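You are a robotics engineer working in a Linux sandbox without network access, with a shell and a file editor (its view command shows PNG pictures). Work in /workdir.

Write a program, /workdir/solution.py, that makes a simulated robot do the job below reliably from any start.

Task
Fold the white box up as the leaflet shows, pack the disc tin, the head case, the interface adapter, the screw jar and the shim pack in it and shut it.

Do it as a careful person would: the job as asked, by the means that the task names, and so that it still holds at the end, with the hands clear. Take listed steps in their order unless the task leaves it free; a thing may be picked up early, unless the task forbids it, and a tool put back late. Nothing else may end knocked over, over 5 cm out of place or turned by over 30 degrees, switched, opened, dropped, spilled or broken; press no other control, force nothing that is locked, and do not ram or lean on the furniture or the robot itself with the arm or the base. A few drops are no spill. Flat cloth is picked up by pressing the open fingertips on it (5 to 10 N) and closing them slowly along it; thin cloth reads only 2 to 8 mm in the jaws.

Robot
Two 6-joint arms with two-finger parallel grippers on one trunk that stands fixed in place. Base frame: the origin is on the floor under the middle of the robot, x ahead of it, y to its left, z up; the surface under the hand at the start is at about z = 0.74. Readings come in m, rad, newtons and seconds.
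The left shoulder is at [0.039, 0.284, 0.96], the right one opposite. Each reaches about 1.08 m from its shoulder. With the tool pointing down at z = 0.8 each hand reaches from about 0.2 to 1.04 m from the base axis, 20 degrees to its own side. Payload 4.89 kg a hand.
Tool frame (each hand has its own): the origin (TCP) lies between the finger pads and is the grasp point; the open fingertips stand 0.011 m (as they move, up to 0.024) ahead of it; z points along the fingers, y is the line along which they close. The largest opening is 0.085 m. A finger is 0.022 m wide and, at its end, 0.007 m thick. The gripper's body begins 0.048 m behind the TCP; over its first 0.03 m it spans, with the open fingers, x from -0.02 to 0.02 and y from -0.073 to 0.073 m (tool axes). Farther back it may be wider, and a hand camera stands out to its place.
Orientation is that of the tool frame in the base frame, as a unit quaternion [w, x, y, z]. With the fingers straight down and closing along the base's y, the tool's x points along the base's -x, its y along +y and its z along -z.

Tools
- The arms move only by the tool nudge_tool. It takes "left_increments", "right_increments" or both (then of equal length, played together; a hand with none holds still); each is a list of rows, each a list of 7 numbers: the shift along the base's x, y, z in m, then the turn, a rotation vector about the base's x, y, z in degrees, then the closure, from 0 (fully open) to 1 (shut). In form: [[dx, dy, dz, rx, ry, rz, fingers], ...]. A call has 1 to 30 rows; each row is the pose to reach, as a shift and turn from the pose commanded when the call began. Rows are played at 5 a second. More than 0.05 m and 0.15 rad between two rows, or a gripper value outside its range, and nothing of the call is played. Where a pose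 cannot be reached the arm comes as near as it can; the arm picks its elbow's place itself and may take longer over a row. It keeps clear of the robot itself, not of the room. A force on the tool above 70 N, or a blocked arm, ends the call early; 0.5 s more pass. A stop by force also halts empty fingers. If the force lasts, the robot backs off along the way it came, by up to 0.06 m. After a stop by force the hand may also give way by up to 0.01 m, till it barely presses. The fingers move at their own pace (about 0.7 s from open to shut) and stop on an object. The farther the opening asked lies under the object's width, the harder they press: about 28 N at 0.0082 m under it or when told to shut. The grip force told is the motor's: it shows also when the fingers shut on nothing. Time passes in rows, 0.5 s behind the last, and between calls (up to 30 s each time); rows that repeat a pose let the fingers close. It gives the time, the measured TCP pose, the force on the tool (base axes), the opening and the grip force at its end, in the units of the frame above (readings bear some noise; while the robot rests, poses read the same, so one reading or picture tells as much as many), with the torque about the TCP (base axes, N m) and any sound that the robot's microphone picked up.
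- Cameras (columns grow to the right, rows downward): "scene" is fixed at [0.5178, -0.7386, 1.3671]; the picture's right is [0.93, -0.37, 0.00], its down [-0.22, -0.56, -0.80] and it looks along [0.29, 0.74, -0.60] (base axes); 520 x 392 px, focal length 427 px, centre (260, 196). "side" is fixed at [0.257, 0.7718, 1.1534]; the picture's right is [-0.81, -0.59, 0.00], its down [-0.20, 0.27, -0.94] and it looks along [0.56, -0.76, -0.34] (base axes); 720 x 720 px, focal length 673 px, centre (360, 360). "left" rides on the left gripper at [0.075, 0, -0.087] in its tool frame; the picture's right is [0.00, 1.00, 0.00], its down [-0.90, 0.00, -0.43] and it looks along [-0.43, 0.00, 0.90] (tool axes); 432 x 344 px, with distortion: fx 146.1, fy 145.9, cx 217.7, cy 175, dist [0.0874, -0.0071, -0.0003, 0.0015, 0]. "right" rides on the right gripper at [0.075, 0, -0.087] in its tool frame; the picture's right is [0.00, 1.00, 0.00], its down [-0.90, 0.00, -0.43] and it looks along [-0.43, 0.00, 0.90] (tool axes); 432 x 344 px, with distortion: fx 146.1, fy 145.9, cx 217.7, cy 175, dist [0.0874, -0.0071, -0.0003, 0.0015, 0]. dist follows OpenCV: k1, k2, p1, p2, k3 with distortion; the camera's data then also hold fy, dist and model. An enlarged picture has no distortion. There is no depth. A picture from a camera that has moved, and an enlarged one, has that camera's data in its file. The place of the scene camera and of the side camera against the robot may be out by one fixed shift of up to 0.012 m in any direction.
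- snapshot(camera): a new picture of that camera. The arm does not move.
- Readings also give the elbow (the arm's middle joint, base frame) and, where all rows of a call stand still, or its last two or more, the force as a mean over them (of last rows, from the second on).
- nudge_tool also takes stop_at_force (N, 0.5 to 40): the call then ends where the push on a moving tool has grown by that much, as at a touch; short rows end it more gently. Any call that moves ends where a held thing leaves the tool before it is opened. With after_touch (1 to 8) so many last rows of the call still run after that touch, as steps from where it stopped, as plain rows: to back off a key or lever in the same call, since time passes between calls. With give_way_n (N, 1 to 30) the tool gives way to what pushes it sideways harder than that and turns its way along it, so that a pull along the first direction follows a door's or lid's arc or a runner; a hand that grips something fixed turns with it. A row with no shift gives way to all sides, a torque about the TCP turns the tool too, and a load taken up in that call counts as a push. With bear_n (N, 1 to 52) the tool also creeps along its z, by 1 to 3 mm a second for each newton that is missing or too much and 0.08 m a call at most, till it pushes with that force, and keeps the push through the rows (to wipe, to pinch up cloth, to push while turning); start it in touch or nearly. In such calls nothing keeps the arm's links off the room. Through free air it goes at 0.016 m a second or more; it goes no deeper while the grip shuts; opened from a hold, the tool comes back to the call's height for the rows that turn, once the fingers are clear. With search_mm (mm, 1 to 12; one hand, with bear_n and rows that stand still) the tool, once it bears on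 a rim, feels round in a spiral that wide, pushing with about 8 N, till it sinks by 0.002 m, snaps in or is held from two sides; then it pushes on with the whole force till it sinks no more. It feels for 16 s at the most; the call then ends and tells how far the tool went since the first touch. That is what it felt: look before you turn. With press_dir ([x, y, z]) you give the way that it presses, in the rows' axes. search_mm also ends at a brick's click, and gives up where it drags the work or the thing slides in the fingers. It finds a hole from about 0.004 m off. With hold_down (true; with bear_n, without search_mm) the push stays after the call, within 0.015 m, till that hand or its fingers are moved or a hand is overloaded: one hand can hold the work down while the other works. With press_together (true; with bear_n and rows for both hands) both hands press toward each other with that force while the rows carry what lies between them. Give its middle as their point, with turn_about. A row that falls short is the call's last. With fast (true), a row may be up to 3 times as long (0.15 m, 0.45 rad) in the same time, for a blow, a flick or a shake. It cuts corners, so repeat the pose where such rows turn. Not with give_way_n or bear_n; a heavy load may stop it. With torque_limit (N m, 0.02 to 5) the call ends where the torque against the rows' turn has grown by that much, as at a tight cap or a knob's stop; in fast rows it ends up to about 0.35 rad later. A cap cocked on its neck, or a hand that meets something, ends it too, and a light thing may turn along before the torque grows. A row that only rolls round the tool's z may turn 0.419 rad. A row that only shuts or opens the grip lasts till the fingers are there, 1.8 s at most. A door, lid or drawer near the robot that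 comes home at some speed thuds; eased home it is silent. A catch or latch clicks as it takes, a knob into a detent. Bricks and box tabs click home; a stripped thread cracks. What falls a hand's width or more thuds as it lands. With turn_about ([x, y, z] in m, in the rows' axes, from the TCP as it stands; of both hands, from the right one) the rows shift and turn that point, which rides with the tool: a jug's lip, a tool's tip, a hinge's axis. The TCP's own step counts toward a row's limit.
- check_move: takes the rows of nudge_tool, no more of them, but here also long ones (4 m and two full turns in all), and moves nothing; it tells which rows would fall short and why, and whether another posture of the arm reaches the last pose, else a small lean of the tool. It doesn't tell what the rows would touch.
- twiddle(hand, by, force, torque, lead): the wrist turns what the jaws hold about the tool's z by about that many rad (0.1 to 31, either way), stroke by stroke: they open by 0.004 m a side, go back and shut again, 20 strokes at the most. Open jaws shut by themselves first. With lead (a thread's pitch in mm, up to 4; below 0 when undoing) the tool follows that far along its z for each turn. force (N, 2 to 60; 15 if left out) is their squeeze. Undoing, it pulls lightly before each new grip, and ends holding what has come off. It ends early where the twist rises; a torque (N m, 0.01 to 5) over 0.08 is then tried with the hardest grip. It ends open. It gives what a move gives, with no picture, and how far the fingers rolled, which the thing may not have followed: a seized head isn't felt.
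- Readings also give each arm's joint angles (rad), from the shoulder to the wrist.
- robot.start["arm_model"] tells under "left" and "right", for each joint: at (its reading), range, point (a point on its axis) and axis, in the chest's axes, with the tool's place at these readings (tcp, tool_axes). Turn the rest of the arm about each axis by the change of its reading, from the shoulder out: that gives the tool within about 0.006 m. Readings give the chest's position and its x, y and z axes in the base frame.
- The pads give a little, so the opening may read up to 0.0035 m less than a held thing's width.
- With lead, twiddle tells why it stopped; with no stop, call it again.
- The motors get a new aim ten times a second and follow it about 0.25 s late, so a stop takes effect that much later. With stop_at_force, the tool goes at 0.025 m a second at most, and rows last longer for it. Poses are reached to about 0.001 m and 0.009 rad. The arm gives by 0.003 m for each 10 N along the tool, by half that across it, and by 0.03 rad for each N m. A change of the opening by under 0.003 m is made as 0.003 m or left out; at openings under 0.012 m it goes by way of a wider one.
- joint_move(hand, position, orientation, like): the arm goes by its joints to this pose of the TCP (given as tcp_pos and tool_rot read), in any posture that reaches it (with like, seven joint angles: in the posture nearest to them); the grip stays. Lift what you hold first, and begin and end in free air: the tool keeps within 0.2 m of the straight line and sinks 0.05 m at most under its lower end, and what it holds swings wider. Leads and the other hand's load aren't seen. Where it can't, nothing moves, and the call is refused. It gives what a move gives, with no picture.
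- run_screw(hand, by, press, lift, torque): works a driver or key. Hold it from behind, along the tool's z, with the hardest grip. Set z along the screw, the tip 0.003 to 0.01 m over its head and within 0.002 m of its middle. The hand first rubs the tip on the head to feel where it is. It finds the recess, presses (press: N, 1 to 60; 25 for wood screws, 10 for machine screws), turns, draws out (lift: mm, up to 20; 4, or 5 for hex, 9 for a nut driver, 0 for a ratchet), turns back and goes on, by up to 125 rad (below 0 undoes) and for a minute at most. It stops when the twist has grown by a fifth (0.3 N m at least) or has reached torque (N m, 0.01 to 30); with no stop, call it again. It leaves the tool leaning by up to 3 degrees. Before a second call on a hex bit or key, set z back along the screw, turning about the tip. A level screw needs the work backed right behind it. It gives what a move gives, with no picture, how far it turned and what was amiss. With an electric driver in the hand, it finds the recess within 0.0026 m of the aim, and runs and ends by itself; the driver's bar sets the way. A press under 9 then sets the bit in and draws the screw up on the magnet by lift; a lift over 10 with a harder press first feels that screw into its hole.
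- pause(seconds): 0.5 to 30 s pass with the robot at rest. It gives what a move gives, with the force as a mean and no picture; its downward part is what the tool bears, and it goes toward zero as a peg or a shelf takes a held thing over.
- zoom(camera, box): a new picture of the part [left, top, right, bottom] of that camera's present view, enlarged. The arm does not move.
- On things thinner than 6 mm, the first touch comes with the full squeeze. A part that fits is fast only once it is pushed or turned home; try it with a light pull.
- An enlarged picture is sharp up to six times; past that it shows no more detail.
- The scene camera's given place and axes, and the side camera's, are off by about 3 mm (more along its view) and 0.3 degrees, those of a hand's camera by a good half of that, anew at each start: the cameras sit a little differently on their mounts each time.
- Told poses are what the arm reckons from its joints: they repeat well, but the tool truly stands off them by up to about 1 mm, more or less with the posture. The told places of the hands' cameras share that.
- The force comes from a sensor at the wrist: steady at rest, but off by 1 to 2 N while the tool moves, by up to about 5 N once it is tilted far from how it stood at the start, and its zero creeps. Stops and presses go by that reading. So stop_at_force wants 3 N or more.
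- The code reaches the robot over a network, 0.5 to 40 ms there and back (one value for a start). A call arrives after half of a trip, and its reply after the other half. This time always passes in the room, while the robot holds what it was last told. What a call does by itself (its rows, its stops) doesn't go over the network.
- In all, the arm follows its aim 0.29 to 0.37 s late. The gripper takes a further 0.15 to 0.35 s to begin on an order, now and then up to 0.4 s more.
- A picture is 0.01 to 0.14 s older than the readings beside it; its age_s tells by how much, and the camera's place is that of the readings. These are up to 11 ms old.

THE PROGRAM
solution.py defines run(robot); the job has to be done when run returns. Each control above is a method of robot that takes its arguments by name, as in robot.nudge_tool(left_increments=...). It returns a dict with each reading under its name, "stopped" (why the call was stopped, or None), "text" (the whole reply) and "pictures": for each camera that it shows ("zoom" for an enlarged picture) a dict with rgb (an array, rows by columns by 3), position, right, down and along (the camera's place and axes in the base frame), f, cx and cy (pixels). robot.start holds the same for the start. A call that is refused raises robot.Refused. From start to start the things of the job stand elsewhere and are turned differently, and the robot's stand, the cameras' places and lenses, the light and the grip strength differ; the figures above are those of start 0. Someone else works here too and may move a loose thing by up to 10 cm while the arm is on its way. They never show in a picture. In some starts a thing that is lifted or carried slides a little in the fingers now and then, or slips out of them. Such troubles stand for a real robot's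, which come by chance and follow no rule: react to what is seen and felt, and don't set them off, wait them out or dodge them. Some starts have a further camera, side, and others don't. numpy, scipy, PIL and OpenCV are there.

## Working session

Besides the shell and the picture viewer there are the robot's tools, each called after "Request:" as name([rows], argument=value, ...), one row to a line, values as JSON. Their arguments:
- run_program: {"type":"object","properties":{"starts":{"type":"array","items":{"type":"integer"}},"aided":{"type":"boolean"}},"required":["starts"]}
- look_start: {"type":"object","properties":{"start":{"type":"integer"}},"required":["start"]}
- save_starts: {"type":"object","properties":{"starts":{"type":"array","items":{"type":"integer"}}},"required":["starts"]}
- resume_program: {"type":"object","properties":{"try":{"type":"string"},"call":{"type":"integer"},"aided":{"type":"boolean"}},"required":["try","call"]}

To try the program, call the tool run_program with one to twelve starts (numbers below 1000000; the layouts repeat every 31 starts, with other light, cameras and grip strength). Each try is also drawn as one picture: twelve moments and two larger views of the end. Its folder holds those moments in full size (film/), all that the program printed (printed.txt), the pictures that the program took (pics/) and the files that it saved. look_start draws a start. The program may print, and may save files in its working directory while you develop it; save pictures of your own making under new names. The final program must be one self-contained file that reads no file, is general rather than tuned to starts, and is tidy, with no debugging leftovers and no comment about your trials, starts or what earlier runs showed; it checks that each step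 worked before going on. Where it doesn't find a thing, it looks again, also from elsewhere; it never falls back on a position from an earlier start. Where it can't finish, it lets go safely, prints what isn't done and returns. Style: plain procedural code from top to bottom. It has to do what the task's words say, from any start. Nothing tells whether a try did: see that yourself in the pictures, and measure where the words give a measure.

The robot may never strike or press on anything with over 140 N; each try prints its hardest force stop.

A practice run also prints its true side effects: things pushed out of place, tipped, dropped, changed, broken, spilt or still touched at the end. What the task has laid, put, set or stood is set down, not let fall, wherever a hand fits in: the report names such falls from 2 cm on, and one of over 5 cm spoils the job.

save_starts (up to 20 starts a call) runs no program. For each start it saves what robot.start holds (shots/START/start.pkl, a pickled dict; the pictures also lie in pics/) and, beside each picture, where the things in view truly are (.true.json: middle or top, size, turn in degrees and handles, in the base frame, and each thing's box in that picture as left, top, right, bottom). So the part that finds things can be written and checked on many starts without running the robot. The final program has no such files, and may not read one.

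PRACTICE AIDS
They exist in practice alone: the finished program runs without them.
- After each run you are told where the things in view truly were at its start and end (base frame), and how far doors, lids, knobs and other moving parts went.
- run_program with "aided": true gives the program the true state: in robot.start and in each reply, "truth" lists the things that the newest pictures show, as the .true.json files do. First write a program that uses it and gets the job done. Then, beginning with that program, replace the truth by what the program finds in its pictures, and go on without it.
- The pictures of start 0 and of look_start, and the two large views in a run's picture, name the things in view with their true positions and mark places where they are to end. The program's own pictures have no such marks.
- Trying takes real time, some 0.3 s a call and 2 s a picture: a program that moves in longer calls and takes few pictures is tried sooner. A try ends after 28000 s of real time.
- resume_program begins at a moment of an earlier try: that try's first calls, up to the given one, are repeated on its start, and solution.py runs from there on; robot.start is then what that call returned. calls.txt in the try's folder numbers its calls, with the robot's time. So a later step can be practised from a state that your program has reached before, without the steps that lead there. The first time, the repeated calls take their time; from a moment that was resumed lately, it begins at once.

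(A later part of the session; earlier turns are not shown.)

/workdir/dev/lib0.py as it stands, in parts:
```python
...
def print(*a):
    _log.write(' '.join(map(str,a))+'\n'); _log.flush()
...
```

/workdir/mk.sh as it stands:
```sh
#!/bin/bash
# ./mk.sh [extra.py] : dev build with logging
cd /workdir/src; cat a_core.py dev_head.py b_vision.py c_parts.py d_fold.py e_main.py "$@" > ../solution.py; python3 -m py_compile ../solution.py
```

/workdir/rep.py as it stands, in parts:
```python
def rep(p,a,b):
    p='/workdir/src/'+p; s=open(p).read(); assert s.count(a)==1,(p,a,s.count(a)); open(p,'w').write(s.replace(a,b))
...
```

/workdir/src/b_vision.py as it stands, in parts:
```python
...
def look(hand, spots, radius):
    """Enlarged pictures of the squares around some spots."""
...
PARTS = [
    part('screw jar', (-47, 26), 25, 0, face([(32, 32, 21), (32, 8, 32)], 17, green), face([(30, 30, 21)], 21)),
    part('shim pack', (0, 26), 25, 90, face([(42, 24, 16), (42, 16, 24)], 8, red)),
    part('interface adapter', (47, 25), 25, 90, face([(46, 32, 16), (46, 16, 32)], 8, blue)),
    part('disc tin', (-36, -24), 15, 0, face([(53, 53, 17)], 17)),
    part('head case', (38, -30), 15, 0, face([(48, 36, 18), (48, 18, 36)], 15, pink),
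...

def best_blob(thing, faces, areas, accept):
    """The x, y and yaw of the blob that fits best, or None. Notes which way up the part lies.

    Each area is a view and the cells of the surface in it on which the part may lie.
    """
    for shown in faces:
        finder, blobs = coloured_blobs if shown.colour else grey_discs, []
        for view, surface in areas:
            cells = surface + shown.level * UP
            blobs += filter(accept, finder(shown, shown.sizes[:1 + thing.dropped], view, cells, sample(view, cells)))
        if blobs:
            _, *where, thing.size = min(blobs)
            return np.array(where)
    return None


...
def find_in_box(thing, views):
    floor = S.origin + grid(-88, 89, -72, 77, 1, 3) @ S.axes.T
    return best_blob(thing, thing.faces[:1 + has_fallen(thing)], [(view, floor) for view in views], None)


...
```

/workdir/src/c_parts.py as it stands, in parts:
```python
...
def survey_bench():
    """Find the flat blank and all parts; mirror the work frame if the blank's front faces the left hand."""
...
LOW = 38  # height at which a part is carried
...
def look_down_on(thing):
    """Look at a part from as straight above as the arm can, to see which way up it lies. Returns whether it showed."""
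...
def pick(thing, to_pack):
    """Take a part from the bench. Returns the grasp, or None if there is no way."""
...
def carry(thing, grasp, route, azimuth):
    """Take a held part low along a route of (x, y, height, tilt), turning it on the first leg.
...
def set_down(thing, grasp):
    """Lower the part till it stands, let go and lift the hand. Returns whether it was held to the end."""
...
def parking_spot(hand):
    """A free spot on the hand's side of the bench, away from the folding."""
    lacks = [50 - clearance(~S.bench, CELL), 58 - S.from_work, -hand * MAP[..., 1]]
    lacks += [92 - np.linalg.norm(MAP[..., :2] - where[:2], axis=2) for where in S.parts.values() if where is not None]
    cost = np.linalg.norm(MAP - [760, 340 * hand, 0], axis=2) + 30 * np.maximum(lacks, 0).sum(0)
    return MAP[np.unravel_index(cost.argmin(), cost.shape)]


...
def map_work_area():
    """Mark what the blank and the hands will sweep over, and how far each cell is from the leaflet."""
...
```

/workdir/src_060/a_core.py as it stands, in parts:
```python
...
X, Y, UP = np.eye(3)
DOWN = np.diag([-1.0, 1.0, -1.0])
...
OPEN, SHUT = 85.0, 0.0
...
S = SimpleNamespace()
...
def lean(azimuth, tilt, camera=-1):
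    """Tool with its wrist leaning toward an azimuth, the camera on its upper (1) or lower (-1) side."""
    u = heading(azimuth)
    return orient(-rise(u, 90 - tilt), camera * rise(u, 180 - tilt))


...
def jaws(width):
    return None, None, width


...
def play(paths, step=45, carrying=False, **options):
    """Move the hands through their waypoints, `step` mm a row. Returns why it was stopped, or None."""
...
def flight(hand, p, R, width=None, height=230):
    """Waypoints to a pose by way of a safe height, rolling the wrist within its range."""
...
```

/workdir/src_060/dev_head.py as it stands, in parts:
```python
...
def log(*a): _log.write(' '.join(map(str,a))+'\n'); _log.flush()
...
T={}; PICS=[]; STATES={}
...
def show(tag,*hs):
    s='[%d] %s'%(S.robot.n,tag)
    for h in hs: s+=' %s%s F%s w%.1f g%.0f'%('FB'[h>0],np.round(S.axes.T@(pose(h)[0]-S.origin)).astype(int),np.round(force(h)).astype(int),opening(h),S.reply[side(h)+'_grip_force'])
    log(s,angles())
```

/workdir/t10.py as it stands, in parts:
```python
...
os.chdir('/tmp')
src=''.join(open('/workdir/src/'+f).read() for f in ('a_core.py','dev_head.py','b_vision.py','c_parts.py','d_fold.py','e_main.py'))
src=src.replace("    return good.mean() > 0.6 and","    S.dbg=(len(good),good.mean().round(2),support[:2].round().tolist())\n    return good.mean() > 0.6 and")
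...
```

```bash
cd /workdir; python3 - <<'E'
from rep import *
rep('b_vision.py',"def best_blob(thing, faces, areas, accept):","def best_blob(thing, faces, areas, accept=lambda blob: True):")
rep('b_vision.py',"[(view, floor) for view in views], None)","[(view, floor) for view in views])")
E
cat > t13.py <<'E'
import sys,glob,pickle,numpy as np,os
os.chdir('/tmp')
def load(d):
    g={}; exec(''.join(open('/workdir/%s/'%d+f).read() for f in ('a_core.py','dev_head.py','b_vision.py','c_parts.py','d_fold.py','e_main.py')),g); return g
N,O=load('src'),load('src_060')
for d in sorted(glob.glob('/workdir/runs/05[69]_*'))[int(sys.argv[1])::3]:
    if not os.path.exists(d+'/pics.pkl'): continue
    P=pickle.load(open(d+'/pics.pkl','rb')); ST=pickle.load(open(d+'/states.pkl','rb'))
    Z=[e for e in P if e['k']=='zoom']
    st=ST[max(ST)]
    def views(g,es):
        out=[]
        for e in es:
            vars(g['S']).update(ST[e['n']] if e['n'] in ST and 'bench' in ST[e['n']] else st); g['S'].reply=e['reply']
            hand=1 if g['side'](1)==e['kw']['camera'] else -1
            out.append(g['as_view'](hand,e['reply']['pictures']['zoom']))
        return out
    sv=[e for e in Z if e['tag']=='survey' and (ST[e['n']-1]['mirror']==st['mirror']).all()][:8]
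    bx=[e for e in Z if e['tag']=='walls'][:2]; full=[e for e in Z if e['tag']=='shut'][1:3]
    res=[]
    for g in (N,O):
        r=[]; v=views(g,sv); r+=[g['find_on_bench'](t,v) for t in g['PARTS']]
        v=views(g,full); r+=[g['find_in_box'](t,v) for t in g['PARTS']]; res.append(r)
    same=all((a is None and b is None) or (a is not None and b is not None and np.allclose(a,b)) for a,b in zip(*res))
    fp=[]
    for k in (0,4):
        t=N['PARTS'][k]; u=N['SimpleNamespace'](faces=t.faces[1:],dropped=True,size=t.faces[1].sizes[0])
        for nm,es,f in (('bench',sv,'find_on_bench'),('empty',bx,'find_in_box'),('full',full,'find_in_box')):
            r=N[f](u,views(N,es))
            if r is not None:
                own=res[0][k+5*(nm!='bench')]
                fp.append((t.name,nm,r.round().tolist(),'own' if own is not None and np.hypot(*(own-r)[:2])<20 else 'FALSE'))
    print(d[-9:],same,len(bx),len(full),fp)
E
for i in 0 1 2; do timeout 500 python3 t13.py $i > /tmp/o$i.txt 2>&1 & done; wait; cat /tmp/o[012].txt
```

```text
6_start13 True 2 2 [('screw jar', 'full', [660.0, -15.0, 0.0], 'FALSE'), ('head case', 'bench', [677.0, 204.0, 34.0], 'own'), ('head case', 'empty', [759.0, 54.0, 180.0], 'FALSE'), ('head case', 'full', [735.0, -34.0, 180.0], 'own')]
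6_start21 True 2 2 [('head case', 'bench', [690.0, 327.0, 48.0], 'own'), ('head case', 'full', [715.0, 48.0, 89.0], 'FALSE')]
6_start29 True 2 2 [('screw jar', 'full', [663.0, -13.0, 0.0], 'FALSE'), ('head case', 'bench', [889.0, 336.0, 103.0], 'own'), ('head case', 'empty', [759.0, -58.0, 179.0], 'FALSE'), ('head case', 'full', [682.0, -27.0, 83.0], 'FALSE')]
6_start33 True 2 2 [('head case', 'bench', [904.0, -616.0, 90.0], 'FALSE'), ('head case', 'empty', [711.0, 58.0, 179.0], 'FALSE'), ('head case', 'full', [685.0, -32.0, 179.0], 'own')]
start3535 True 2 2 [('screw jar', 'bench', [683.0, -217.0, 0.0], 'FALSE'), ('screw jar', 'full', [616.0, -35.0, 0.0], 'FALSE'), ('head case', 'bench', [953.0, 270.0, 97.0], 'own')]
start4212 True 2 2 [('screw jar', 'empty', [595.0, 60.0, 0.0], 'FALSE'), ('screw jar', 'full', [618.0, -18.0, 0.0], 'FALSE'), ('head case', 'bench', [1062.0, -333.0, 11.0], 'own'), ('head case', 'empty', [560.0, 53.0, 89.0], 'FALSE'), ('head case', 'full', [690.0, -40.0, 178.0], 'own')]
start4849 True 2 2 [('head case', 'bench', [677.0, 203.0, 34.0], 'own'), ('head case', 'empty', [614.0, -55.0, 89.0], 'FALSE')]
6_start16 True 2 2 [('head case', 'bench', [927.0, -616.0, 90.0], 'FALSE'), ('head case', 'full', [734.0, -36.0, 179.0], 'own')]
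6_start26 True 2 2 [('screw jar', 'full', [665.0, -13.0, 0.0], 'FALSE'), ('head case', 'bench', [735.0, 214.0, 79.0], 'own'), ('head case', 'full', [673.0, 7.0, 147.0], 'FALSE')]
6_start31 True 2 2 [('screw jar', 'empty', [599.0, 54.0, 0.0], 'FALSE'), ('screw jar', 'full', [623.0, -31.0, 0.0], 'FALSE'), ('head case', 'bench', [923.0, -220.0, 3.0], 'own'), ('head case', 'empty', [576.0, 48.0, 88.0], 'FALSE'), ('head case', 'full', [686.0, -37.0, 178.0], 'own')]
start3102 True 2 2 [('head case', 'bench', [850.0, 376.0, 141.0], 'own'), ('head case', 'empty', [567.0, -53.0, 90.0], 'FALSE')]
start3755 True 2 2 [('screw jar', 'empty', [581.0, 41.0, 0.0], 'FALSE'), ('head case', 'bench', [619.0, 41.0, 84.0], 'own'), ('head case', 'empty', [712.0, 50.0, 179.0], 'FALSE'), ('head case', 'full', [686.0, -37.0, 179.0], 'own')]
start4407 True 2 2 [('head case', 'bench', [846.0, 167.0, 159.0], 'FALSE'), ('head case', 'empty', [709.0, -61.0, 179.0], 'FALSE')]
start5073 True 2 0 [('screw jar', 'empty', [596.0, 55.0, 0.0], 'FALSE'), ('head case', 'bench', [806.0, 462.0, 162.0], 'own'), ('head case', 'empty', [711.0, 58.0, 0.0], 'FALSE')]
6_start18 True 2 2 [('screw jar', 'full', [616.0, -31.0, 0.0], 'FALSE'), ('head case', 'bench', [629.0, 63.0, 32.0], 'own'), ('head case', 'empty', [706.0, 56.0, 180.0], 'FALSE')]
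6_start28 True 2 2 [('screw jar', 'empty', [597.0, 56.0, 0.0], 'FALSE'), ('head case', 'bench', [647.0, 472.0, 106.0], 'own'), ('head case', 'full', [688.0, -34.0, 1.0], 'own')]
6_start32 True 2 2 [('head case', 'bench', [951.0, 270.0, 97.0], 'own')]
start3332 True 2 2 [('screw jar', 'full', [613.0, -17.0, 0.0], 'FALSE'), ('head case', 'bench', [878.0, 407.0, 98.0], 'own'), ('head case', 'empty', [711.0, 57.0, 179.0], 'FALSE'), ('head case', 'full', [686.0, -36.0, 179.0], 'own')]
start3998 True 2 2 [('screw jar', 'empty', [599.0, 54.0, 0.0], 'FALSE'), ('screw jar', 'full', [611.0, -17.0, 0.0], 'FALSE'), ('head case', 'bench', [946.0, -389.0, 74.0], 'own'), ('head case', 'full', [685.0, -40.0, 178.0], 'own')]
start4628 True 2 2 [('screw jar', 'empty', [595.0, 56.0, 0.0], 'FALSE'), ('head case', 'bench', [1009.0, 103.0, 102.0], 'own'), ('head case', 'empty', [570.0, -56.0, 89.0], 'FALSE'), ('head case', 'full', [681.0, -36.0, 179.0], 'own')]
start5294 True 2 2 [('screw jar', 'full', [612.0, -16.0, 0.0], 'FALSE'), ('head case', 'bench', [784.0, 335.0, 41.0], 'own'), ('head case', 'full', [683.0, -36.0, 0.0], 'own')]
```

```bash
cd /workdir; cat > src/x_flip.py <<'E'

def where_true(thing):
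    c=T[thing.name]['centre']; return 1000*c[0],1000*c[1]*S.mirror[1],1000*c[2]-740
def tip(thing,hand):
    az=180-90*hand
    play({hand: flight(hand, np.r_[S.parts[thing.name][:2],300], DOWN, OPEN)}); look(hand,[np.r_[S.parts[thing.name][:2],10]],100)
    x,y,z=where_true(thing); C=np.array([x,y,max(z,11)])
    def P(t,lift,w=None): return C+lift*UP-(4)*lean(az,t)[:,2],lean(az,t),w
    play({hand: flight(hand,*P(33,60,70))+[P(33,4)]},step=30)
    play({hand:[jaws(SHUT)]*3}); play({hand:[P(33,35),P(0,35),P(-50,35)]},step=25)
    play({hand:[P(-50,2)]},step=4,stop_at_force=4)
    play({hand:[jaws(70)]*3+[P(-50,90)]}); S.parts[thing.name]=np.array([x,y,0])
    show('tipped %s %s'%(thing.name,T[thing.name]),hand)
_fold=fold_box
def fold_box():
    survey_bench(); map_work_area()
    k=int(S.robot.start['left_tcp_pos'][0]*1e4)%2
    for thing,n in ((PARTS[0],2),(PARTS[4],2 if k else 1)):
        g=pick(thing,False); x,y,_=parking_spot(g.hand)
        carry(thing,g,[(x,y,LOW,g.tilt)],180-90*g.hand); set_down(thing,g); S.parts[thing.name]=np.array([x,y,0])
        for _ in range(n): tip(thing,g.hand)
        thing.dropped=True; S.tag='flipped'
        log('seen',look_down_on(thing),thing.size,T[thing.name]); S.tag='survey'
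        if S.parts[thing.name] is None: S.parts[thing.name]=np.array([x,y,0])
    _fold()
E
./mk.sh x_flip.py
```

```text
(no output)
```

Request:
run_program(starts=[6232,6235,6243,6247], aided=true)

```text
start 6232: the program ran to its end; ended at 275 s after 277 calls; force stops 0; side effects: none; picture: runs/061_start6232/film.png
truly, at the start (base frame, m): white box middle [0.762, -0.059, 0.741], turned -4.0 degrees; disc tin middle [0.851, 0.344, 0.748], turned -104.0 degrees; white box inside top [0.762, -0.057, 0.743], turned -4.0 degrees; head case middle [0.949, 0.269, 0.749], turned 97.0 degrees; interface adapter middle [0.648, -0.348, 0.748], turned -95.0 degrees; screw jar middle [0.916, -0.324, 0.75], turned 75.0 degrees; shim pack middle [0.614, -0.242, 0.748], turned 46.0 degrees; white box left lid wing middle [0.676, 0.146, 0.741], turned to 0.0 degrees (shut 90.0, open 0.0); white box left back ear middle [0.659, 0.048, 0.741], turned to 0.0 degrees (shut 90.0, open 0.0); white box left front ear middle [0.645, -0.154, 0.741], turned to -0.0 degrees (shut 90.0, open 0.0); white box inner wall middle [0.752, -0.214, 0.741], turned to 0.0 degrees (shut 90.0, open 0.0); white box left side middle [0.652, -0.052, 0.741], turned to 0.0 degrees (shut 90.0, open 0.0); white box wall top middle [0.754, -0.187, 0.741], turned to -0.0 degrees (shut 90.0, open 0.0); white box lid middle [0.775, 0.137, 0.741], turned to 0.0 degrees (shut 90.0, open 0.0); white box front wall middle [0.755, -0.16, 0.741], turned to -0.0 degrees (shut 90.0, open 0.0); white box back wall middle [0.769, 0.041, 0.741], turned to -0.0 degrees (shut 90.0, open 0.0)
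truly, at the end (base frame, m): white box middle [0.762, -0.059, 0.741], turned -4.0 degrees; disc tin middle [0.851, 0.344, 0.748], turned -104.0 degrees; white box inside top [0.762, -0.057, 0.743], turned -4.0 degrees; head case middle [0.944, 0.277, 0.764], turned 85.0 degrees; interface adapter middle [0.648, -0.348, 0.748], turned -95.0 degrees; screw jar middle [0.753, -0.349, 0.75], turned -137.0 degrees; shim pack middle [0.843, -0.327, 0.748], turned 0.0 degrees; white box left front ear middle [0.645, -0.154, 0.741], turned to -0.0 degrees (shut 90.0, open 0.0); white box inner wall middle [0.752, -0.214, 0.741], turned to 0.0 degrees (shut 90.0, open 0.0); white box left lid wing middle [0.676, 0.146, 0.741], turned to 0.0 degrees (shut 90.0, open 0.0); white box lid flap middle [0.782, 0.227, 0.741], turned to 0.0 degrees (shut 90.0, open 0.0); white box wall top middle [0.754, -0.187, 0.741], turned to -0.0 degrees (shut 90.0, open 0.0); white box front wall middle [0.755, -0.16, 0.741], turned to -0.0 degrees (shut 90.0, open 0.0); white box lid middle [0.775, 0.137, 0.741], turned to 0.0 degrees (shut 90.0, open 0.0); white box left side middle [0.652, -0.052, 0.741], turned to 0.0 degrees (shut 90.0, open 0.0); white box left back ear middle [0.659, 0.048, 0.741], turned to 0.0 degrees (shut 90.0, open 0.0)
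truly, parts that move: white box left lid wing turns from 90 (shut) to 0 (open) degrees: 0 at the start, 0 to 0 on the way, 0 at the end; white box left back ear turns from 90 (shut) to 0 (open) degrees: 0 at the start, 0 to 0 on the way, 0 at the end; white box left front ear turns from 90 (shut) to 0 (open) degrees: -0 at the start, -0 to -0 on the way, -0 at the end; white box inner wall turns from 90 (shut) to 0 (open) degrees: 0 at the start, 0 to 0 on the way, 0 at the end; white box left side turns from 90 (shut) to 0 (open) degrees: 0 at the start, 0 to 0 on the way, 0 at the end; white box wall top turns from 90 (shut) to 0 (open) degrees: -0 at the start, -0 to -0 on the way, -0 at the end; white box lid turns from 90 (shut) to 0 (open) degrees: 0 at the start, 0 to 0 on the way, 0 at the end; white box front wall turns from 90 (shut) to 0 (open) degrees: -0 at the start, -0 to -0 on the way, -0 at the end
Stopped: the head case could not be picked up. Not done: fold the box, pack the screw jar, pack the shim pack, pack the interface adapter, pack the disc tin, pack the head case, shut the box.

start 6235: the program ran to its end; ended at 998 s after 639 calls; force stops 0; side effects: none; picture: runs/061_start6235/film.png
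truly, at the start (base frame, m): white box middle [0.804, 0.019, 0.741], turned 10.0 degrees; disc tin middle [0.755, 0.422, 0.748], turned 50.0 degrees; white box inside top [0.803, 0.021, 0.743], turned 10.0 degrees; head case middle [0.619, 0.041, 0.749], turned 84.0 degrees; interface adapter middle [1.079, -0.212, 0.748], turned 35.0 degrees; screw jar middle [0.626, -0.118, 0.75], turned -96.0 degrees; shim pack middle [0.697, -0.254, 0.748], turned -159.0 degrees; white box left lid wing middle [0.669, 0.197, 0.741], turned to 0.0 degrees (shut 90.0, open 0.0); white box left front ear middle [0.713, -0.101, 0.741], turned to -0.0 degrees (shut 90.0, open 0.0); white box lid flap middle [0.752, 0.302, 0.741], turned to 0.0 degrees (shut 90.0, open 0.0); white box lid middle [0.768, 0.213, 0.741], turned to 0.0 degrees (shut 90.0, open 0.0); white box inner wall middle [0.832, -0.133, 0.741], turned to 0.0 degrees (shut 90.0, open 0.0); white box left back ear middle [0.677, 0.098, 0.741], turned to 0.0 degrees (shut 90.0, open 0.0); white box wall top middle [0.827, -0.107, 0.741], turned to -0.0 degrees (shut 90.0, open 0.0); white box front wall middle [0.822, -0.08, 0.741], turned to -0.0 degrees (shut 90.0, open 0.0); white box back wall middle [0.786, 0.119, 0.741], turned to -0.0 degrees (shut 90.0, open 0.0)
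truly, at the end (base frame, m): white box middle [0.701, -0.008, 0.741], turned 0.0 degrees; disc tin middle [0.667, -0.03, 0.751], turned 139.0 degrees; white box inside top [0.701, -0.007, 0.743], turned 0.0 degrees; head case middle [0.739, -0.049, 0.761], turned 178.0 degrees; interface adapter middle [0.749, 0.016, 0.751], turned 90.0 degrees; screw jar middle [0.655, 0.018, 0.753], turned 93.0 degrees; shim pack middle [0.701, 0.017, 0.751], turned -90.0 degrees; white box left front ear middle [0.643, -0.081, 0.766], turned to 89.6 degrees (shut 90.0, open 0.0); white box wall top middle [0.7, -0.082, 0.79], turned to 89.9 degrees (shut 90.0, open 0.0); white box front wall middle [0.7, -0.085, 0.766], turned to 89.4 degrees (shut 90.0, open 0.0); white box left back ear middle [0.641, 0.063, 0.766], turned to 95.7 degrees (shut 90.0, open 0.0); white box inner wall middle [0.7, -0.078, 0.766], turned to 89.3 degrees (shut 90.0, open 0.0); white box lid flap middle [0.7, -0.072, 0.766], turned to 96.2 degrees (shut 90.0, open 0.0); white box back wall middle [0.701, 0.068, 0.766], turned to 90.7 degrees (shut 90.0, open 0.0); white box right front ear middle [0.758, -0.082, 0.766], turned to 89.6 degrees (shut 90.0, open 0.0)
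truly, parts that move: white box left lid wing turns from 90 (shut) to 0 (open) degrees: 0 at the start, -7.3 to 95 on the way, 87.8 at the end; white box left front ear turns from 90 (shut) to 0 (open) degrees: -0 at the start, -6.1 to 149.6 on the way, 89.6 at the end; white box lid flap turns from 90 (shut) to 0 (open) degrees: 0 at the start, 0 to 162.5 on the way, 96.2 at the end; white box lid turns from 90 (shut) to 0 (open) degrees: 0 at the start, -1.5 to 91.1 on the way, 91.1 at the end; white box inner wall turns from 90 (shut) to 0 (open) degrees: 0 at the start, -0.3 to 109 on the way, 89.3 at the end; white box left back ear turns from 90 (shut) to 0 (open) degrees: 0 at the start, -6 to 163.6 on the way, 95.7 at the end; white box wall top turns from 90 (shut) to 0 (open) degrees: -0 at the start, -0 to 123.9 on the way, 89.9 at the end; white box front wall turns from 90 (shut) to 0 (open) degrees: -0 at the start, -0 to 89.9 on the way, 89.4 at the end

start 6243: the program ran to its end; ended at 848 s after 511 calls; force stops 1, the hardest at 70 N; side effects: none; picture: runs/061_start6243/film.png
truly, at the start (base frame, m): white box middle [0.786, -0.057, 0.741], turned -31.0 degrees; disc tin middle [0.697, 0.185, 0.748], turned 119.0 degrees; white box inside top [0.786, -0.055, 0.743], turned -31.0 degrees; head case middle [0.945, 0.287, 0.749], turned 38.0 degrees; interface adapter middle [0.714, -0.333, 0.748], turned -61.0 degrees; screw jar middle [0.917, -0.423, 0.75], turned -4.0 degrees; shim pack middle [0.833, -0.345, 0.748], turned 82.0 degrees; white box left lid wing middle [0.801, 0.166, 0.741], turned to 0.0 degrees (shut 90.0, open 0.0); white box left back ear middle [0.742, 0.086, 0.741], turned to 0.0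 degrees (shut 90.0, open 0.0); white box lid middle [0.886, 0.112, 0.741], turned to 0.0 degrees (shut 90.0, open 0.0); white box lid flap middle [0.932, 0.19, 0.741], turned to 0.0 degrees (shut 90.0, open 0.0); white box back wall middle [0.837, 0.03, 0.741], turned to -0.0 degrees (shut 90.0, open 0.0); white box left side middle [0.69, 0.0, 0.741], turned to 0.0 degrees (shut 90.0, open 0.0); white box right lid wing middle [0.974, 0.063, 0.741], turned to 0.0 degrees (shut 90.0, open 0.0); white box right back ear middle [0.932, -0.027, 0.741], turned to 0.0 degrees (shut 90.0, open 0.0); white box left front ear middle [0.638, -0.088, 0.741], turned to -0.0 degrees (shut 90.0, open 0.0)
truly, at the end (base frame, m): white box middle [0.702, -0.006, 0.741], turned -3.0 degrees; disc tin middle [0.665, -0.028, 0.751], turned -132.0 degrees; white box inside top [0.702, -0.004, 0.743], turned -3.0 degrees; head case middle [0.738, -0.038, 0.752], turned 176.0 degrees; interface adapter middle [0.75, 0.015, 0.751], turned 87.0 degrees; screw jar middle [0.658, 0.021, 0.753], turned 25.0 degrees; shim pack middle [0.703, 0.018, 0.751], turned 89.0 degrees; white box left front ear middle [0.642, -0.077, 0.766], turned to 89.6 degrees (shut 90.0, open 0.0); white box wall top middle [0.699, -0.08, 0.79], turned to 90.1 degrees (shut 90.0, open 0.0); white box left back ear middle [0.646, 0.067, 0.766], turned to 96.3 degrees (shut 90.0, open 0.0); white box front wall middle [0.699, -0.083, 0.766], turned to 89.4 degrees (shut 90.0, open 0.0); white box inner wall middle [0.699, -0.076, 0.766], turned to 89.1 degrees (shut 90.0, open 0.0); white box lid flap middle [0.699, -0.07, 0.764], turned to 96.6 degrees (shut 90.0, open 0.0); white box back wall middle [0.706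, 0.07, 0.766], turned to 90.7 degrees (shut 90.0, open 0.0); white box right front ear middle [0.756, -0.082, 0.766], turned to 89.6 degrees (shut 90.0, open 0.0)
truly, parts that move: white box left lid wing turns from 90 (shut) to 0 (open) degrees: 0 at the start, -6.5 to 94.2 on the way, 87.8 at the end; white box left back ear turns from 90 (shut) to 0 (open) degrees: 0 at the start, -3.7 to 165.1 on the way, 96.3 at the end; white box lid turns from 90 (shut) to 0 (open) degrees: 0 at the start, -1.5 to 91.7 on the way, 91.7 at the end; white box lid flap turns from 90 (shut) to 0 (open) degrees: 0 at the start, -0.2 to 163.3 on the way, 96.6 at the end; white box back wall turns from 90 (shut) to 0 (open) degrees: -0 at the start, -1 to 90.7 on the way, 90.7 at the end; white box left side turns from 90 (shut) to 0 (open) degrees: 0 at the start, 0 to 136.3 on the way, 89.9 at the end; white box right lid wing turns from 90 (shut) to 0 (open) degrees: 0 at the start, -1.3 to 92.7 on the way, 87.8 at the end; white box right back ear turns from 90 (shut) to 0 (open) degrees: 0 at the start, -5 to 164.9 on the way, 96.2 at the end

start 6247: the program ran to its end; ended at 952 s after 582 calls; force stops 0; side effects: none; picture: runs/061_start6247/film.png
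truly, at the start (base frame, m): white box middle [0.82, 0.006, 0.741], turned 10.0 degrees; disc tin middle [0.719, 0.375, 0.748], turned 39.0 degrees; white box inside top [0.82, 0.008, 0.743], turned 10.0 degrees; head case middle [0.834, 0.415, 0.749], turned -157.0 degrees; interface adapter middle [0.982, -0.255, 0.748], turned -51.0 degrees; screw jar middle [0.878, -0.317, 0.75], turned -51.0 degrees; shim pack middle [0.731, -0.227, 0.748], turned 157.0 degrees; white box lid flap middle [0.771, 0.289, 0.741], turned to 0.0 degrees (shut 90.0, open 0.0); white box left lid wing middle [0.687, 0.186, 0.741], turned to 0.0 degrees (shut 90.0, open 0.0); white box lid middle [0.787, 0.2, 0.741], turned to 0.0 degrees (shut 90.0, open 0.0); white box right lid wing middle [0.885, 0.22, 0.741], turned to 0.0 degrees (shut 90.0, open 0.0); white box left back ear middle [0.694, 0.086, 0.741], turned to 0.0 degrees (shut 90.0, open 0.0); white box back wall middle [0.803, 0.106, 0.741], turned to -0.0 degrees (shut 90.0, open 0.0); white box right back ear middle [0.912, 0.124, 0.741], turned to 0.0 degrees (shut 90.0, open 0.0); white box left side middle [0.711, -0.013, 0.741], turned to 0.0 degrees (shut 90.0, open 0.0)
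truly, at the end (base frame, m): white box middle [0.754, -0.006, 0.741], turned 0.0 degrees; disc tin middle [0.722, -0.029, 0.751], turned 133.0 degrees; white box inside top [0.754, -0.004, 0.743], turned 0.0 degrees; head case middle [0.794, -0.036, 0.761], turned 179.0 degrees; interface adapter middle [0.804, 0.02, 0.751], turned 90.0 degrees; screw jar middle [0.71, 0.019, 0.753], turned 81.0 degrees; shim pack middle [0.757, 0.017, 0.751], turned -89.0 degrees; white box left front ear middle [0.696, -0.079, 0.766], turned to 89.6 degrees (shut 90.0, open 0.0); white box wall top middle [0.754, -0.079, 0.79], turned to 89.6 degrees (shut 90.0, open 0.0); white box left back ear middle [0.695, 0.065, 0.766], turned to 95.9 degrees (shut 90.0, open 0.0); white box front wall middle [0.754, -0.083, 0.766], turned to 89.4 degrees (shut 90.0, open 0.0); white box inner wall middle [0.754, -0.076, 0.766], turned to 89.5 degrees (shut 90.0, open 0.0); white box back wall middle [0.754, 0.07, 0.766], turned to 90.7 degrees (shut 90.0, open 0.0); white box lid flap middle [0.754, -0.07, 0.765], turned to 97.3 degrees (shut 90.0, open 0.0)
truly, parts that move: white box lid flap turns from 90 (shut) to 0 (open) degrees: 0 at the start, -0.2 to 164.3 on the way, 97.3 at the end; white box left lid wing turns from 90 (shut) to 0 (open) degrees: 0 at the start, -7.6 to 94.7 on the way, 87.8 at the end; white box lid turns from 90 (shut) to 0 (open) degrees: 0 at the start, -1.5 to 91.5 on the way, 91.5 at the end; white box right lid wing turns from 90 (shut) to 0 (open) degrees: 0 at the start, -1.3 to 91 on the way, 87.8 at the end; white box left back ear turns from 90 (shut) to 0 (open) degrees: 0 at the start, -6.5 to 164 on the way, 95.9 at the end; white box back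 wall turns from 90 (shut) to 0 (open) degrees: -0 at the start, -1 to 90.7 on the way, 90.7 at the end; white box right back ear turns from 90 (shut) to 0 (open) degrees: 0 at the start, -4.5 to 165.7 on the way, 96.8 at the end; white box left side turns from 90 (shut) to 0 (open) degrees: 0 at the start, 0 to 137.7 on the way, 89.7 at the end
```

```bash
cd /workdir/runs; for s in 6232 6235 6243 6247; do echo == $s; grep -E "tipped|seen|in box|missed|FAILED|gripped (screw|head)|found (screw|head)|#" 061_start$s/log.txt | grep -v "heard" | sed -E "s/'name': '[a-z ]+', //; s/'box': \[[^]]*\], //; s/'handles': \[[^]]*\], //" | cut -c1-250 | head -42; done
```

```text
== 6232
   found screw jar [ 917.8 -322.6  135. ] [0.916, -0.324, 0.75] 75.0
   found head case [948.9 269.7  97.1] [0.949, 0.269, 0.749] 97.0
   found screw jar [ 916.2 -321.7   90. ] [0.916, -0.324, 0.75] 75.0
[26] gripped screw jar F[ 168 -253   30] F[-1 -1  0] w31.6 g33 [762 -59  -4] t0 
  # 30 ["stopped in row 6 (right hand): the force on the tool changed by as much as was asked; the commanded pose now lies on the row's line, as far along as the tool got"]
  # 39 ["stopped in row 7 (right hand): the force on the tool changed by as much as was asked; the commanded pose now lies on the row's line, as far along as the tool got"]
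[40] tipped screw jar {'centre': [0.755, -0.347, 0.756], 'size': [0.032, 0.032, 0.021], 'yaw': 177.0, 'tilt': 86, 'foot_top_z': [0.733, 0.779], 'n': 40} F[  15 -277  104] F[-4  0 -2] w69.5 g0 [762 -59  -4] t0 
  # 48 ["stopped in row 8 (right hand): the force on the tool changed by as much as was asked; the commanded pose now lies on the row's line, as far along as the tool got"]
[49] tipped screw jar {'centre': [0.753, -0.349, 0.75], 'size': [0.032, 0.032, 0.021], 'yaw': -137.0, 'tilt': 180, 'foot_top_z': [0.74, 0.761], 'n': 49} F[  10 -285  108] F[-3  0 -1] w69.5 g0 [762 -59  -4] t0 
   found screw jar [ 753.5 -348.     0. ] [0.753, -0.349, 0.75] -137.0
seen True (30, 30, 21) {'centre': [0.753, -0.349, 0.75], 'size': [0.032, 0.032, 0.021], 'yaw': -137.0, 'tilt': 180, 'foot_top_z': [0.74, 0.761], 'n': 53}
   found head case [948.4 270.3  97.4] [0.949, 0.269, 0.749] 97.0
[61] gripped head case B[161 340  28] F[ 0 -1  3] w47.9 g33 [762 -59  -4] t0 
  # 63 ['stopped in row 4 (left hand): the held thing left the tool; the commanded pose is now the measured one']
  # 70 ['stopped in row 1 (left hand): the held thing left the tool; the commanded pose is now the measured one']
  # 73 ["stopped in row 5 (left hand): the force on the tool changed by as much as was asked; the commanded pose now lies on the row's line, as far along as the tool got"]
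[74] tipped head case {'centre': [0.944, 0.277, 0.764], 'size': [0.048, 0.036, 0.018], 'yaw': 85.0, 'tilt': 90, 'foot_top_z': [0.74, 0.788], 'n': 74} B[157 337 104] F[0 0 1] w70.0 g0 [762 -59  -4] t0 
   found head case None [0.944, 0.277, 0.764] 85.0
seen False (48, 36, 18) {'centre': [0.944, 0.277, 0.764], 'size': [0.048, 0.036, 0.018], 'yaw': 85.0, 'tilt': 90, 'foot_top_z': [0.74, 0.788], 'n': 78}
   found screw jar [ 753.8 -347.1    0. ] [0.753, -0.349, 0.75] -137.0
   found head case [951.9 275.    2.4] [0.944, 0.277, 0.764] 85.0
  # 108 ["stopped in row 6 (right hand): the force on the tool changed by as much as was asked; the commanded pose now lies on the row's line, as far along as the tool got"]
   found head case None [0.944, 0.277, 0.764] 85.0
   found head case [951.9 275.6   2.5] [0.944, 0.277, 0.764] 85.0
   found head case None [0.944, 0.277, 0.764] 85.0
   found head case [951.4 275.4   2.4] [0.944, 0.277, 0.764] 85.0
   found head case None [0.944, 0.277, 0.764] 85.0
   found head case [951.3 275.5   1.4] [0.944, 0.277, 0.764] 85.0
   found head case None [0.944, 0.277, 0.764] 85.0
   found head case [951.9 275.4   2.5] [0.944, 0.277, 0.764] 85.0
   found head case None [0.944, 0.277, 0.764] 85.0
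   found head case [951.7 275.6   2.5] [0.944, 0.277, 0.764] 85.0
   found head case None [0.944, 0.277, 0.764] 85.0
   found head case [951.6 275.    1.4] [0.944, 0.277, 0.764] 85.0
   found head case None [0.944, 0.277, 0.764] 85.0
   found head case [951.6 275.5   2.4] [0.944, 0.277, 0.764] 85.0
   found head case None [0.944, 0.277, 0.764] 85.0
FAILED the head case could not be picked up
== 6235
   found screw jar [ 625.7 -115.8   90. ] [0.626, -0.118, 0.75] -96.0
   found head case [619.7  41.   83.9] [0.619, 0.041, 0.749] 84.0
   found screw jar [ 627.  -115.9   90. ] [0.626, -0.118, 0.75] -96.0
[26] gripped screw jar F[-202 -102   31] F[ 0 -1  1] w31.7 g20 [804  19  10] t0 
  # 30 ["stopped in row 6 (right hand): the force on the tool changed by as much as was asked; the commanded pose now lies on the row's line, as far along as the tool got"]
  # 39 ["stopped in row 7 (right hand): the force on the tool changed by as much as was asked; the commanded pose now lies on the row's line, as far along as the tool got"]
[40] tipped screw jar {'centre': [0.769, -0.351, 0.756], 'size': [0.032, 0.032, 0.021], 'yaw': -1.0, 'tilt': 86, 'foot_top_z': [0.738, 0.773], 'n': 40} F[-109 -344  103] F[-1  2  1] w70.1 g0 [804  19  10] t0 
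  # 48 ["stopped in row 8 (right hand): the force on the tool changed by as much as was asked; the commanded pose now lies on the row's line, as far along as the tool got"]
[49] tipped screw jar {'centre': [0.77, -0.355, 0.75], 'size': [0.032, 0.032, 0.021], 'yaw': 8.0, 'tilt': 180, 'foot_top_z': [0.74, 0.761], 'n': 49} F[-102 -356  108] F[-1  2  1] w70.1 g0 [804  19  10] t0 
   found screw jar [ 770.8 -354.6    0. ] [0.77, -0.355, 0.75] 8.0
seen True (30, 30, 21) {'centre': [0.77, -0.355, 0.75], 'size': [0.032, 0.032, 0.021], 'yaw': 8.0, 'tilt': 180, 'foot_top_z': [0.74, 0.761], 'n': 53}
   found head case [619.   41.   83.9] [0.619, 0.041, 0.749] 84.0
[61] gripped head case B[-182   56   29] F[0 0 3] w48.0 g21 [804  19  10] t0 
  # 65 ["stopped in row 6 (left hand): the force on the tool changed by as much as was asked; the commanded pose now lies on the row's line, as far along as the tool got"]
  # 74 ["stopped in row 7 (left hand): the force on the tool changed by as much as was asked; the commanded pose now lies on the row's line, as far along as the tool got"]
[75] tipped head case {'centre': [0.844, 0.409, 0.758], 'size': [0.048, 0.036, 0.018], 'yaw': 0.0, 'tilt': 90, 'foot_top_z': [0.74, 0.776], 'n': 75} B[107 363 103] F[0 1 0] w70.3 g0 [804  19  10] t0 
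   found head case [846.  408.7   0. ] [0.844, 0.409, 0.758] 0.0
seen True (48, 18, 36) {'centre': [0.844, 0.409, 0.758], 'size': [0.048, 0.036, 0.018], 'yaw': 0.0, 'tilt': 90, 'foot_top_z': [0.74, 0.776], 'n': 79}
   found screw jar [ 770.2 -354.6    0. ] [0.77, -0.355, 0.75] 8.0
   found head case [846.1 403.8 180. ] [0.844, 0.409, 0.758] 0.0
   found screw jar [ 770.7 -354.9    0. ] [0.77, -0.355, 0.75] 8.0
   found head case [846.4 404.5   1.5] [0.844, 0.409, 0.758] 0.0
  # 238 ['stopped in row 3 (right hand): the held thing left the tool; the commanded pose is now the measured one']
  # 250 ['stopped in row 3 (right hand): the held thing left the tool; the commanded pose is now the measured one']
   found screw jar [ 768.9 -354.8    0. ] [0.77, -0.355, 0.75] 8.0
[346] gripped screw jar F[ 125 -346   32] F[0 0 2] w30.0 g21 [644  -5  -1] t0 BaWa 52?,LeLiWi 41,Li 50,LiFl 97,RiLiWi 38?
  # 350 ["stopped in row 6 (right hand): the force on the tool changed by as much as was asked; the commanded pose now lies on the row's line, as far along as the tool got"]
   in box screw jar [595.9  21.    0. ] [0.597, 0.021, 0.753] 92.0
  # 366 ['stopped in row 8 (right hand): the held thing left the tool; the commanded pose is now the measured one']
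   in box shim pack None [0.7, -0.23, 0.748] -131.0
  # 407 ["stopped in row 6 (right hand): the force on the tool changed by as much as was asked; the commanded pose now lies on the row's line, as far along as the tool got"]
   in box shim pack [643.3  20.6  89. ] [0.645, 0.019, 0.751] -91.0
  # 425 ["stopped in row 6 (right hand): the force on the tool changed by as much as was asked; the commanded pose now lies on the row's line, as far along as the tool got"]
  # 435 ['stopped in row 17 (right hand): the held thing left the tool; the commanded pose is now the measured one']
   in box interface adapter None [0.713, -0.171, 0.748] 89.0
  # 476 ["stopped in row 6 (right hand): the force on the tool changed by as much as was asked; the commanded pose now lies on the row's line, as far along as the tool got"]
   in box interface adapter [693.4  17.8  89.5] [0.694, 0.019, 0.751] 89.0
  # 496 ["stopped in row 6 (left hand): the force on the tool changed by as much as was asked; the commanded pose now lies on the row's line, as far along as the tool got"]
   in box disc tin [609.6 -27.5   0. ] [0.611, -0.028, 0.751] 139.0
   found head case [846.  408.6   0. ] [0.844, 0.409, 0.758] 0.0
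[513] gripped head case B[195 421  28] F[0 0 1] w48.0 g21 [647  -6  -1] t0 BaWa 51,LeLiWi 40?,Li 50,LiFl 97?,RiLiWi 38
  # 515 ['stopped in row 19 (left hand): the held thing left the tool; the commanded pose is now the measured one']
== 6243
   found screw jar [ 917.2 -426.5   45. ] [0.917, -0.423, 0.75] -4.0
   found head case [943.8 287.1  38.7] [0.945, 0.287, 0.749] 38.0
   found screw jar [ 917.1 -421.8   90. ] [0.917, -0.423, 0.75] -4.0
[26] gripped screw jar F[ 298 -248   31] F[0 1 0] w31.7 g41 [786 -57 -31] t0 
  # 30 ["stopped in row 6 (right hand): the force on the tool changed by as much as was asked; the commanded pose now lies on the row's line, as far along as the tool got"]
  # 39 ["stopped in row 7 (right hand): the force on the tool changed by as much as was asked; the commanded pose now lies on the row's line, as far along as the tool got"]
[40] tipped screw jar {'centre': [0.755, -0.423, 0.756], 'size': [0.032, 0.032, 0.021], 'yaw': 11.0, 'tilt': 86, 'foot_top_z': [0.734, 0.777], 'n': 40} F[ 159 -317  104] F[0 2 1] w69.5 g0 [786 -57 -31] t0 
  # 48 ["stopped in row 8 (right hand): the force on the tool changed by as much as was asked; the commanded pose now lies on the row's line, as far along as the tool got"]
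[49] tipped screw jar {'centre': [0.754, -0.427, 0.75], 'size': [0.032, 0.032, 0.021], 'yaw': -64.0, 'tilt': 180, 'foot_top_z': [0.74, 0.761], 'n': 49} F[ 160 -328  109] F[1 2 0] w69.5 g0 [786 -57 -31] t0 
   found screw jar [ 752.7 -426.4    0. ] [0.754, -0.427, 0.75] -64.0
seen True (30, 30, 21) {'centre': [0.754, -0.427, 0.75], 'size': [0.032, 0.032, 0.021], 'yaw': -64.0, 'tilt': 180, 'foot_top_z': [0.74, 0.761], 'n': 53}
   found head case [944.7 288.4  37.9] [0.945, 0.287, 0.749] 38.0
[61] gripped head case B[-41 380  29] F[0 1 0] w48.0 g39 [786 -57 -31] t0 
  # 65 ["stopped in row 6 (left hand): the force on the tool changed by as much as was asked; the commanded pose now lies on the row's line, as far along as the tool got"]
  # 73 ['stopped in row 3 (left hand): the force on the tool passed its limit at 70 N (the readings are from after the stop); the commanded pose is now the measured one']
  # 74 ["stopped in row 2 (left hand): the force on the tool changed by as much as was asked; the commanded pose now lies on the row's line, as far along as the tool got"]
[75] tipped head case {'centre': [0.779, 0.386, 0.749], 'size': [0.048, 0.036, 0.018], 'yaw': 0.0, 'tilt': 0, 'foot_top_z': [0.74, 0.758], 'n': 75} B[-247  368  103] F[ 1 -2 -2] w70.0 g0 [786 -57 -31] t0 
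   found head case [778.2 386.2 180. ] [0.779, 0.386, 0.749] 0.0
seen True (48, 36, 18) {'centre': [0.779, 0.386, 0.749], 'size': [0.048, 0.036, 0.018], 'yaw': 0.0, 'tilt': 0, 'foot_top_z': [0.74, 0.758], 'n': 79}
   found screw jar [ 753.6 -429.4    0. ] [0.754, -0.427, 0.75] -64.0
   found head case [779.6 386.    0. ] [0.779, 0.386, 0.749] 0.0
  # 109 ["stopped in row 6 (left hand): the force on the tool changed by as much as was asked; the commanded pose now lies on the row's line, as far along as the tool got"]
   found screw jar [ 753.8 -429.4    0. ] [0.754, -0.427, 0.75] -64.0
   found head case [779.8 386.6 180. ] [0.779, 0.386, 0.749] 0.0
  # 137 ["stopped in row 10 (right hand): the force on the tool changed by as much as was asked; the commanded pose now lies on the row's line, as far along as the tool got"]
   found screw jar [ 753.2 -429.6    0. ] [0.754, -0.427, 0.75] -64.0
   found head case [780.1 386.1   0. ] [0.779, 0.386, 0.749] 0.0
   found screw jar [ 752.5 -427.5    0. ] [0.754, -0.427, 0.75] -64.0
[360] gripped screw jar F[ 124 -420   32] F[0 2 0] w29.7 g40 [644   0  -2] t0 BaWa 52,LeLiWi 41,Li 50,LiFl 97,RiLiWi 39?
  # 364 ["stopped in row 6 (right hand): the force on the tool changed by as much as was asked; the commanded pose now lies on the row's line, as far along as the tool got"]
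   in box screw jar [597.  26.   0.] [0.599, 0.027, 0.753] 24.0
  # 382 ["stopped in row 6 (right hand): the force on the tool changed by as much as was asked; the commanded pose now lies on the row's line, as far along as the tool got"]
   in box shim pack [643.2  24.7  87.6] [0.645, 0.025, 0.751] 88.0
  # 400 ["stopped in row 6 (right hand): the force on the tool changed by as much as was asked; the commanded pose now lies on the row's line, as far along as the tool got"]
   in box interface adapter [693.2  18.8  87.9] [0.694, 0.022, 0.751] 87.0
  # 420 ["stopped in row 6 (left hand): the force on the tool changed by as much as was asked; the commanded pose now lies on the row's line, as far along as the tool got"]
   in box disc tin [607.6 -23.9   0. ] [0.609, -0.023, 0.751] -131.0
   found head case [779.9 385.8 180. ] [0.779, 0.386, 0.749] 0.0
   found head case [779.  387.3 180. ] [0.779, 0.386, 0.749] 0.0
[440] gripped head case B[118 399  29] F[0 0 1] w48.0 g40 [646   0  -2] t0 BaWa 51,LeLiWi 41,Li 49,LiFl 97,RiLiWi 39
  # 445 ["stopped in row 6 (left hand): the force on the tool changed by as much as was asked; the commanded pose now lies on the row's line, as far along as the tool got"]
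   in box head case [681.8 -32.3 177.9] [0.683, -0.031, 0.752] 178.0
== 6247
   found screw jar [ 879.2 -319.7   90. ] [0.878, -0.317, 0.75] -51.0
   found head case [834.9 413.6  22.8] [0.834, 0.415, 0.749] -157.0
   found screw jar [ 880.2 -318.2   90. ] [0.878, -0.317, 0.75] -51.0
[26] gripped screw jar F[   1 -329   30] F[0 0 0] w31.6 g24 [820   6  10] t0 
  # 30 ["stopped in row 6 (right hand): the force on the tool changed by as much as was asked; the commanded pose now lies on the row's line, as far along as the tool got"]
  # 39 ["stopped in row 7 (right hand): the force on the tool changed by as much as was asked; the commanded pose now lies on the row's line, as far along as the tool got"]
[40] tipped screw jar {'centre': [0.756, -0.351, 0.756], 'size': [0.032, 0.032, 0.021], 'yaw': 2.0, 'tilt': 86, 'foot_top_z': [0.735, 0.777], 'n': 40} F[-118 -330  103] F[-2 -1  1] w70.0 g0 [820   6  10] t0 
  # 48 ["stopped in row 8 (right hand): the force on the tool changed by as much as was asked; the commanded pose now lies on the row's line, as far along as the tool got"]
[49] tipped screw jar {'centre': [0.757, -0.353, 0.75], 'size': [0.032, 0.032, 0.021], 'yaw': -15.0, 'tilt': 180, 'foot_top_z': [0.74, 0.761], 'n': 49} F[-124 -337  108] F[-2 -2  1] w70.0 g0 [820   6  10] t0 
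   found screw jar [ 757.7 -354.5    0. ] [0.757, -0.353, 0.75] -15.0
seen True (30, 30, 21) {'centre': [0.757, -0.353, 0.75], 'size': [0.032, 0.032, 0.021], 'yaw': -15.0, 'tilt': 180, 'foot_top_z': [0.74, 0.761], 'n': 53}
   found head case [835.4 416.6  22.6] [0.834, 0.415, 0.749] -157.0
[61] gripped head case B[ 84 405  28] F[0 1 1] w48.0 g24 [820   6  10] t0 
  # 65 ["stopped in row 6 (left hand): the force on the tool changed by as much as was asked; the commanded pose now lies on the row's line, as far along as the tool got"]
  # 74 ["stopped in row 7 (left hand): the force on the tool changed by as much as was asked; the commanded pose now lies on the row's line, as far along as the tool got"]
[75] tipped head case {'centre': [0.752, 0.467, 0.758], 'size': [0.048, 0.036, 0.018], 'yaw': 180.0, 'tilt': 90, 'foot_top_z': [0.74, 0.776], 'n': 75} B[  8 456 103] F[ 0 -3 -3] w70.4 g0 [820   6  10] t0 
   found head case [750.5 467.9   0. ] [0.752, 0.467, 0.758] 180.0
seen True (48, 18, 36) {'centre': [0.752, 0.467, 0.758], 'size': [0.048, 0.036, 0.018], 'yaw': 180.0, 'tilt': 90, 'foot_top_z': [0.74, 0.776], 'n': 79}
   found screw jar [ 756.9 -355.5    0. ] [0.757, -0.353, 0.75] -15.0
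   found head case [753.4 462.4   0. ] [0.752, 0.467, 0.758] 180.0
  # 122 ["stopped in row 6 (left hand): the force on the tool changed by as much as was asked; the commanded pose now lies on the row's line, as far along as the tool got"]
   found screw jar [ 757.2 -355.6    0. ] [0.757, -0.353, 0.75] -15.0
   found head case [754.  462.2 180. ] [0.752, 0.467, 0.758] 180.0
  # 151 ["stopped in row 10 (left hand): the force on the tool changed by as much as was asked; the commanded pose now lies on the row's line, as far along as the tool got"]
   found screw jar [ 757.8 -355.2    0. ] [0.757, -0.353, 0.75] -15.0
   found head case [753.3 463.2   0. ] [0.752, 0.467, 0.758] 180.0
  # 288 ['stopped in row 3 (right hand): the held thing left the tool; the commanded pose is now the measured one']
  # 290 ['stopped in row 3 (right hand): the held thing left the tool; the commanded pose is now the measured one']
   found screw jar [ 757.8 -353.     0. ] [0.757, -0.353, 0.75] -15.0
[378] gripped screw jar F[  56 -349   32] F[-1 -1  1] w30.0 g24 [693  -3   0] t0 BaWa 51?,LeLiWi 39,Li 50,LiFl 98,RiLiWi 70?
  # 380 ['stopped in row 7 (right hand): the held thing left the tool; the commanded pose is now the measured one']
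   in box screw jar None [0.758, -0.321, 0.75] -2.0
   found screw jar [ 758.  -320.9    0. ] [0.758, -0.321, 0.75] -2.0
   found screw jar [ 758.4 -320.8    0. ] [0.758, -0.321, 0.75] -2.0
[414] gripped screw jar F[  56 -318   31] F[-1 -1  0] w29.6 g24 [693  -3   0] t0 BaWa 52?,LeLiWi 39,Li 50,LiFl 98?,RiLiWi 38?
  # 418 ["stopped in row 6 (right hand): the force on the tool changed by as much as was asked; the commanded pose now lies on the row's line, as far along as the tool got"]
   in box screw jar [649.8  22.3   0. ] [0.649, 0.022, 0.753] 80.0
  # 436 ["stopped in row 6 (right hand): the force on the tool changed by as much as was asked; the commanded pose now lies on the row's line, as far along as the tool got"]
   in box shim pack [697.3  22.   89.6] [0.696, 0.021, 0.751] -90.0
  # 455 ["stopped in row 6 (right hand): the force on the tool changed by as much as was asked; the commanded pose now lies on the row's line, as far along as the tool got"]
   in box interface adapter [747.3  22.   89.5] [0.745, 0.023, 0.751] 90.0
  # 475 ["stopped in row 6 (left hand): the force on the tool changed by as much as was asked; the commanded pose now lies on the row's line, as far along as the tool got"]
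```

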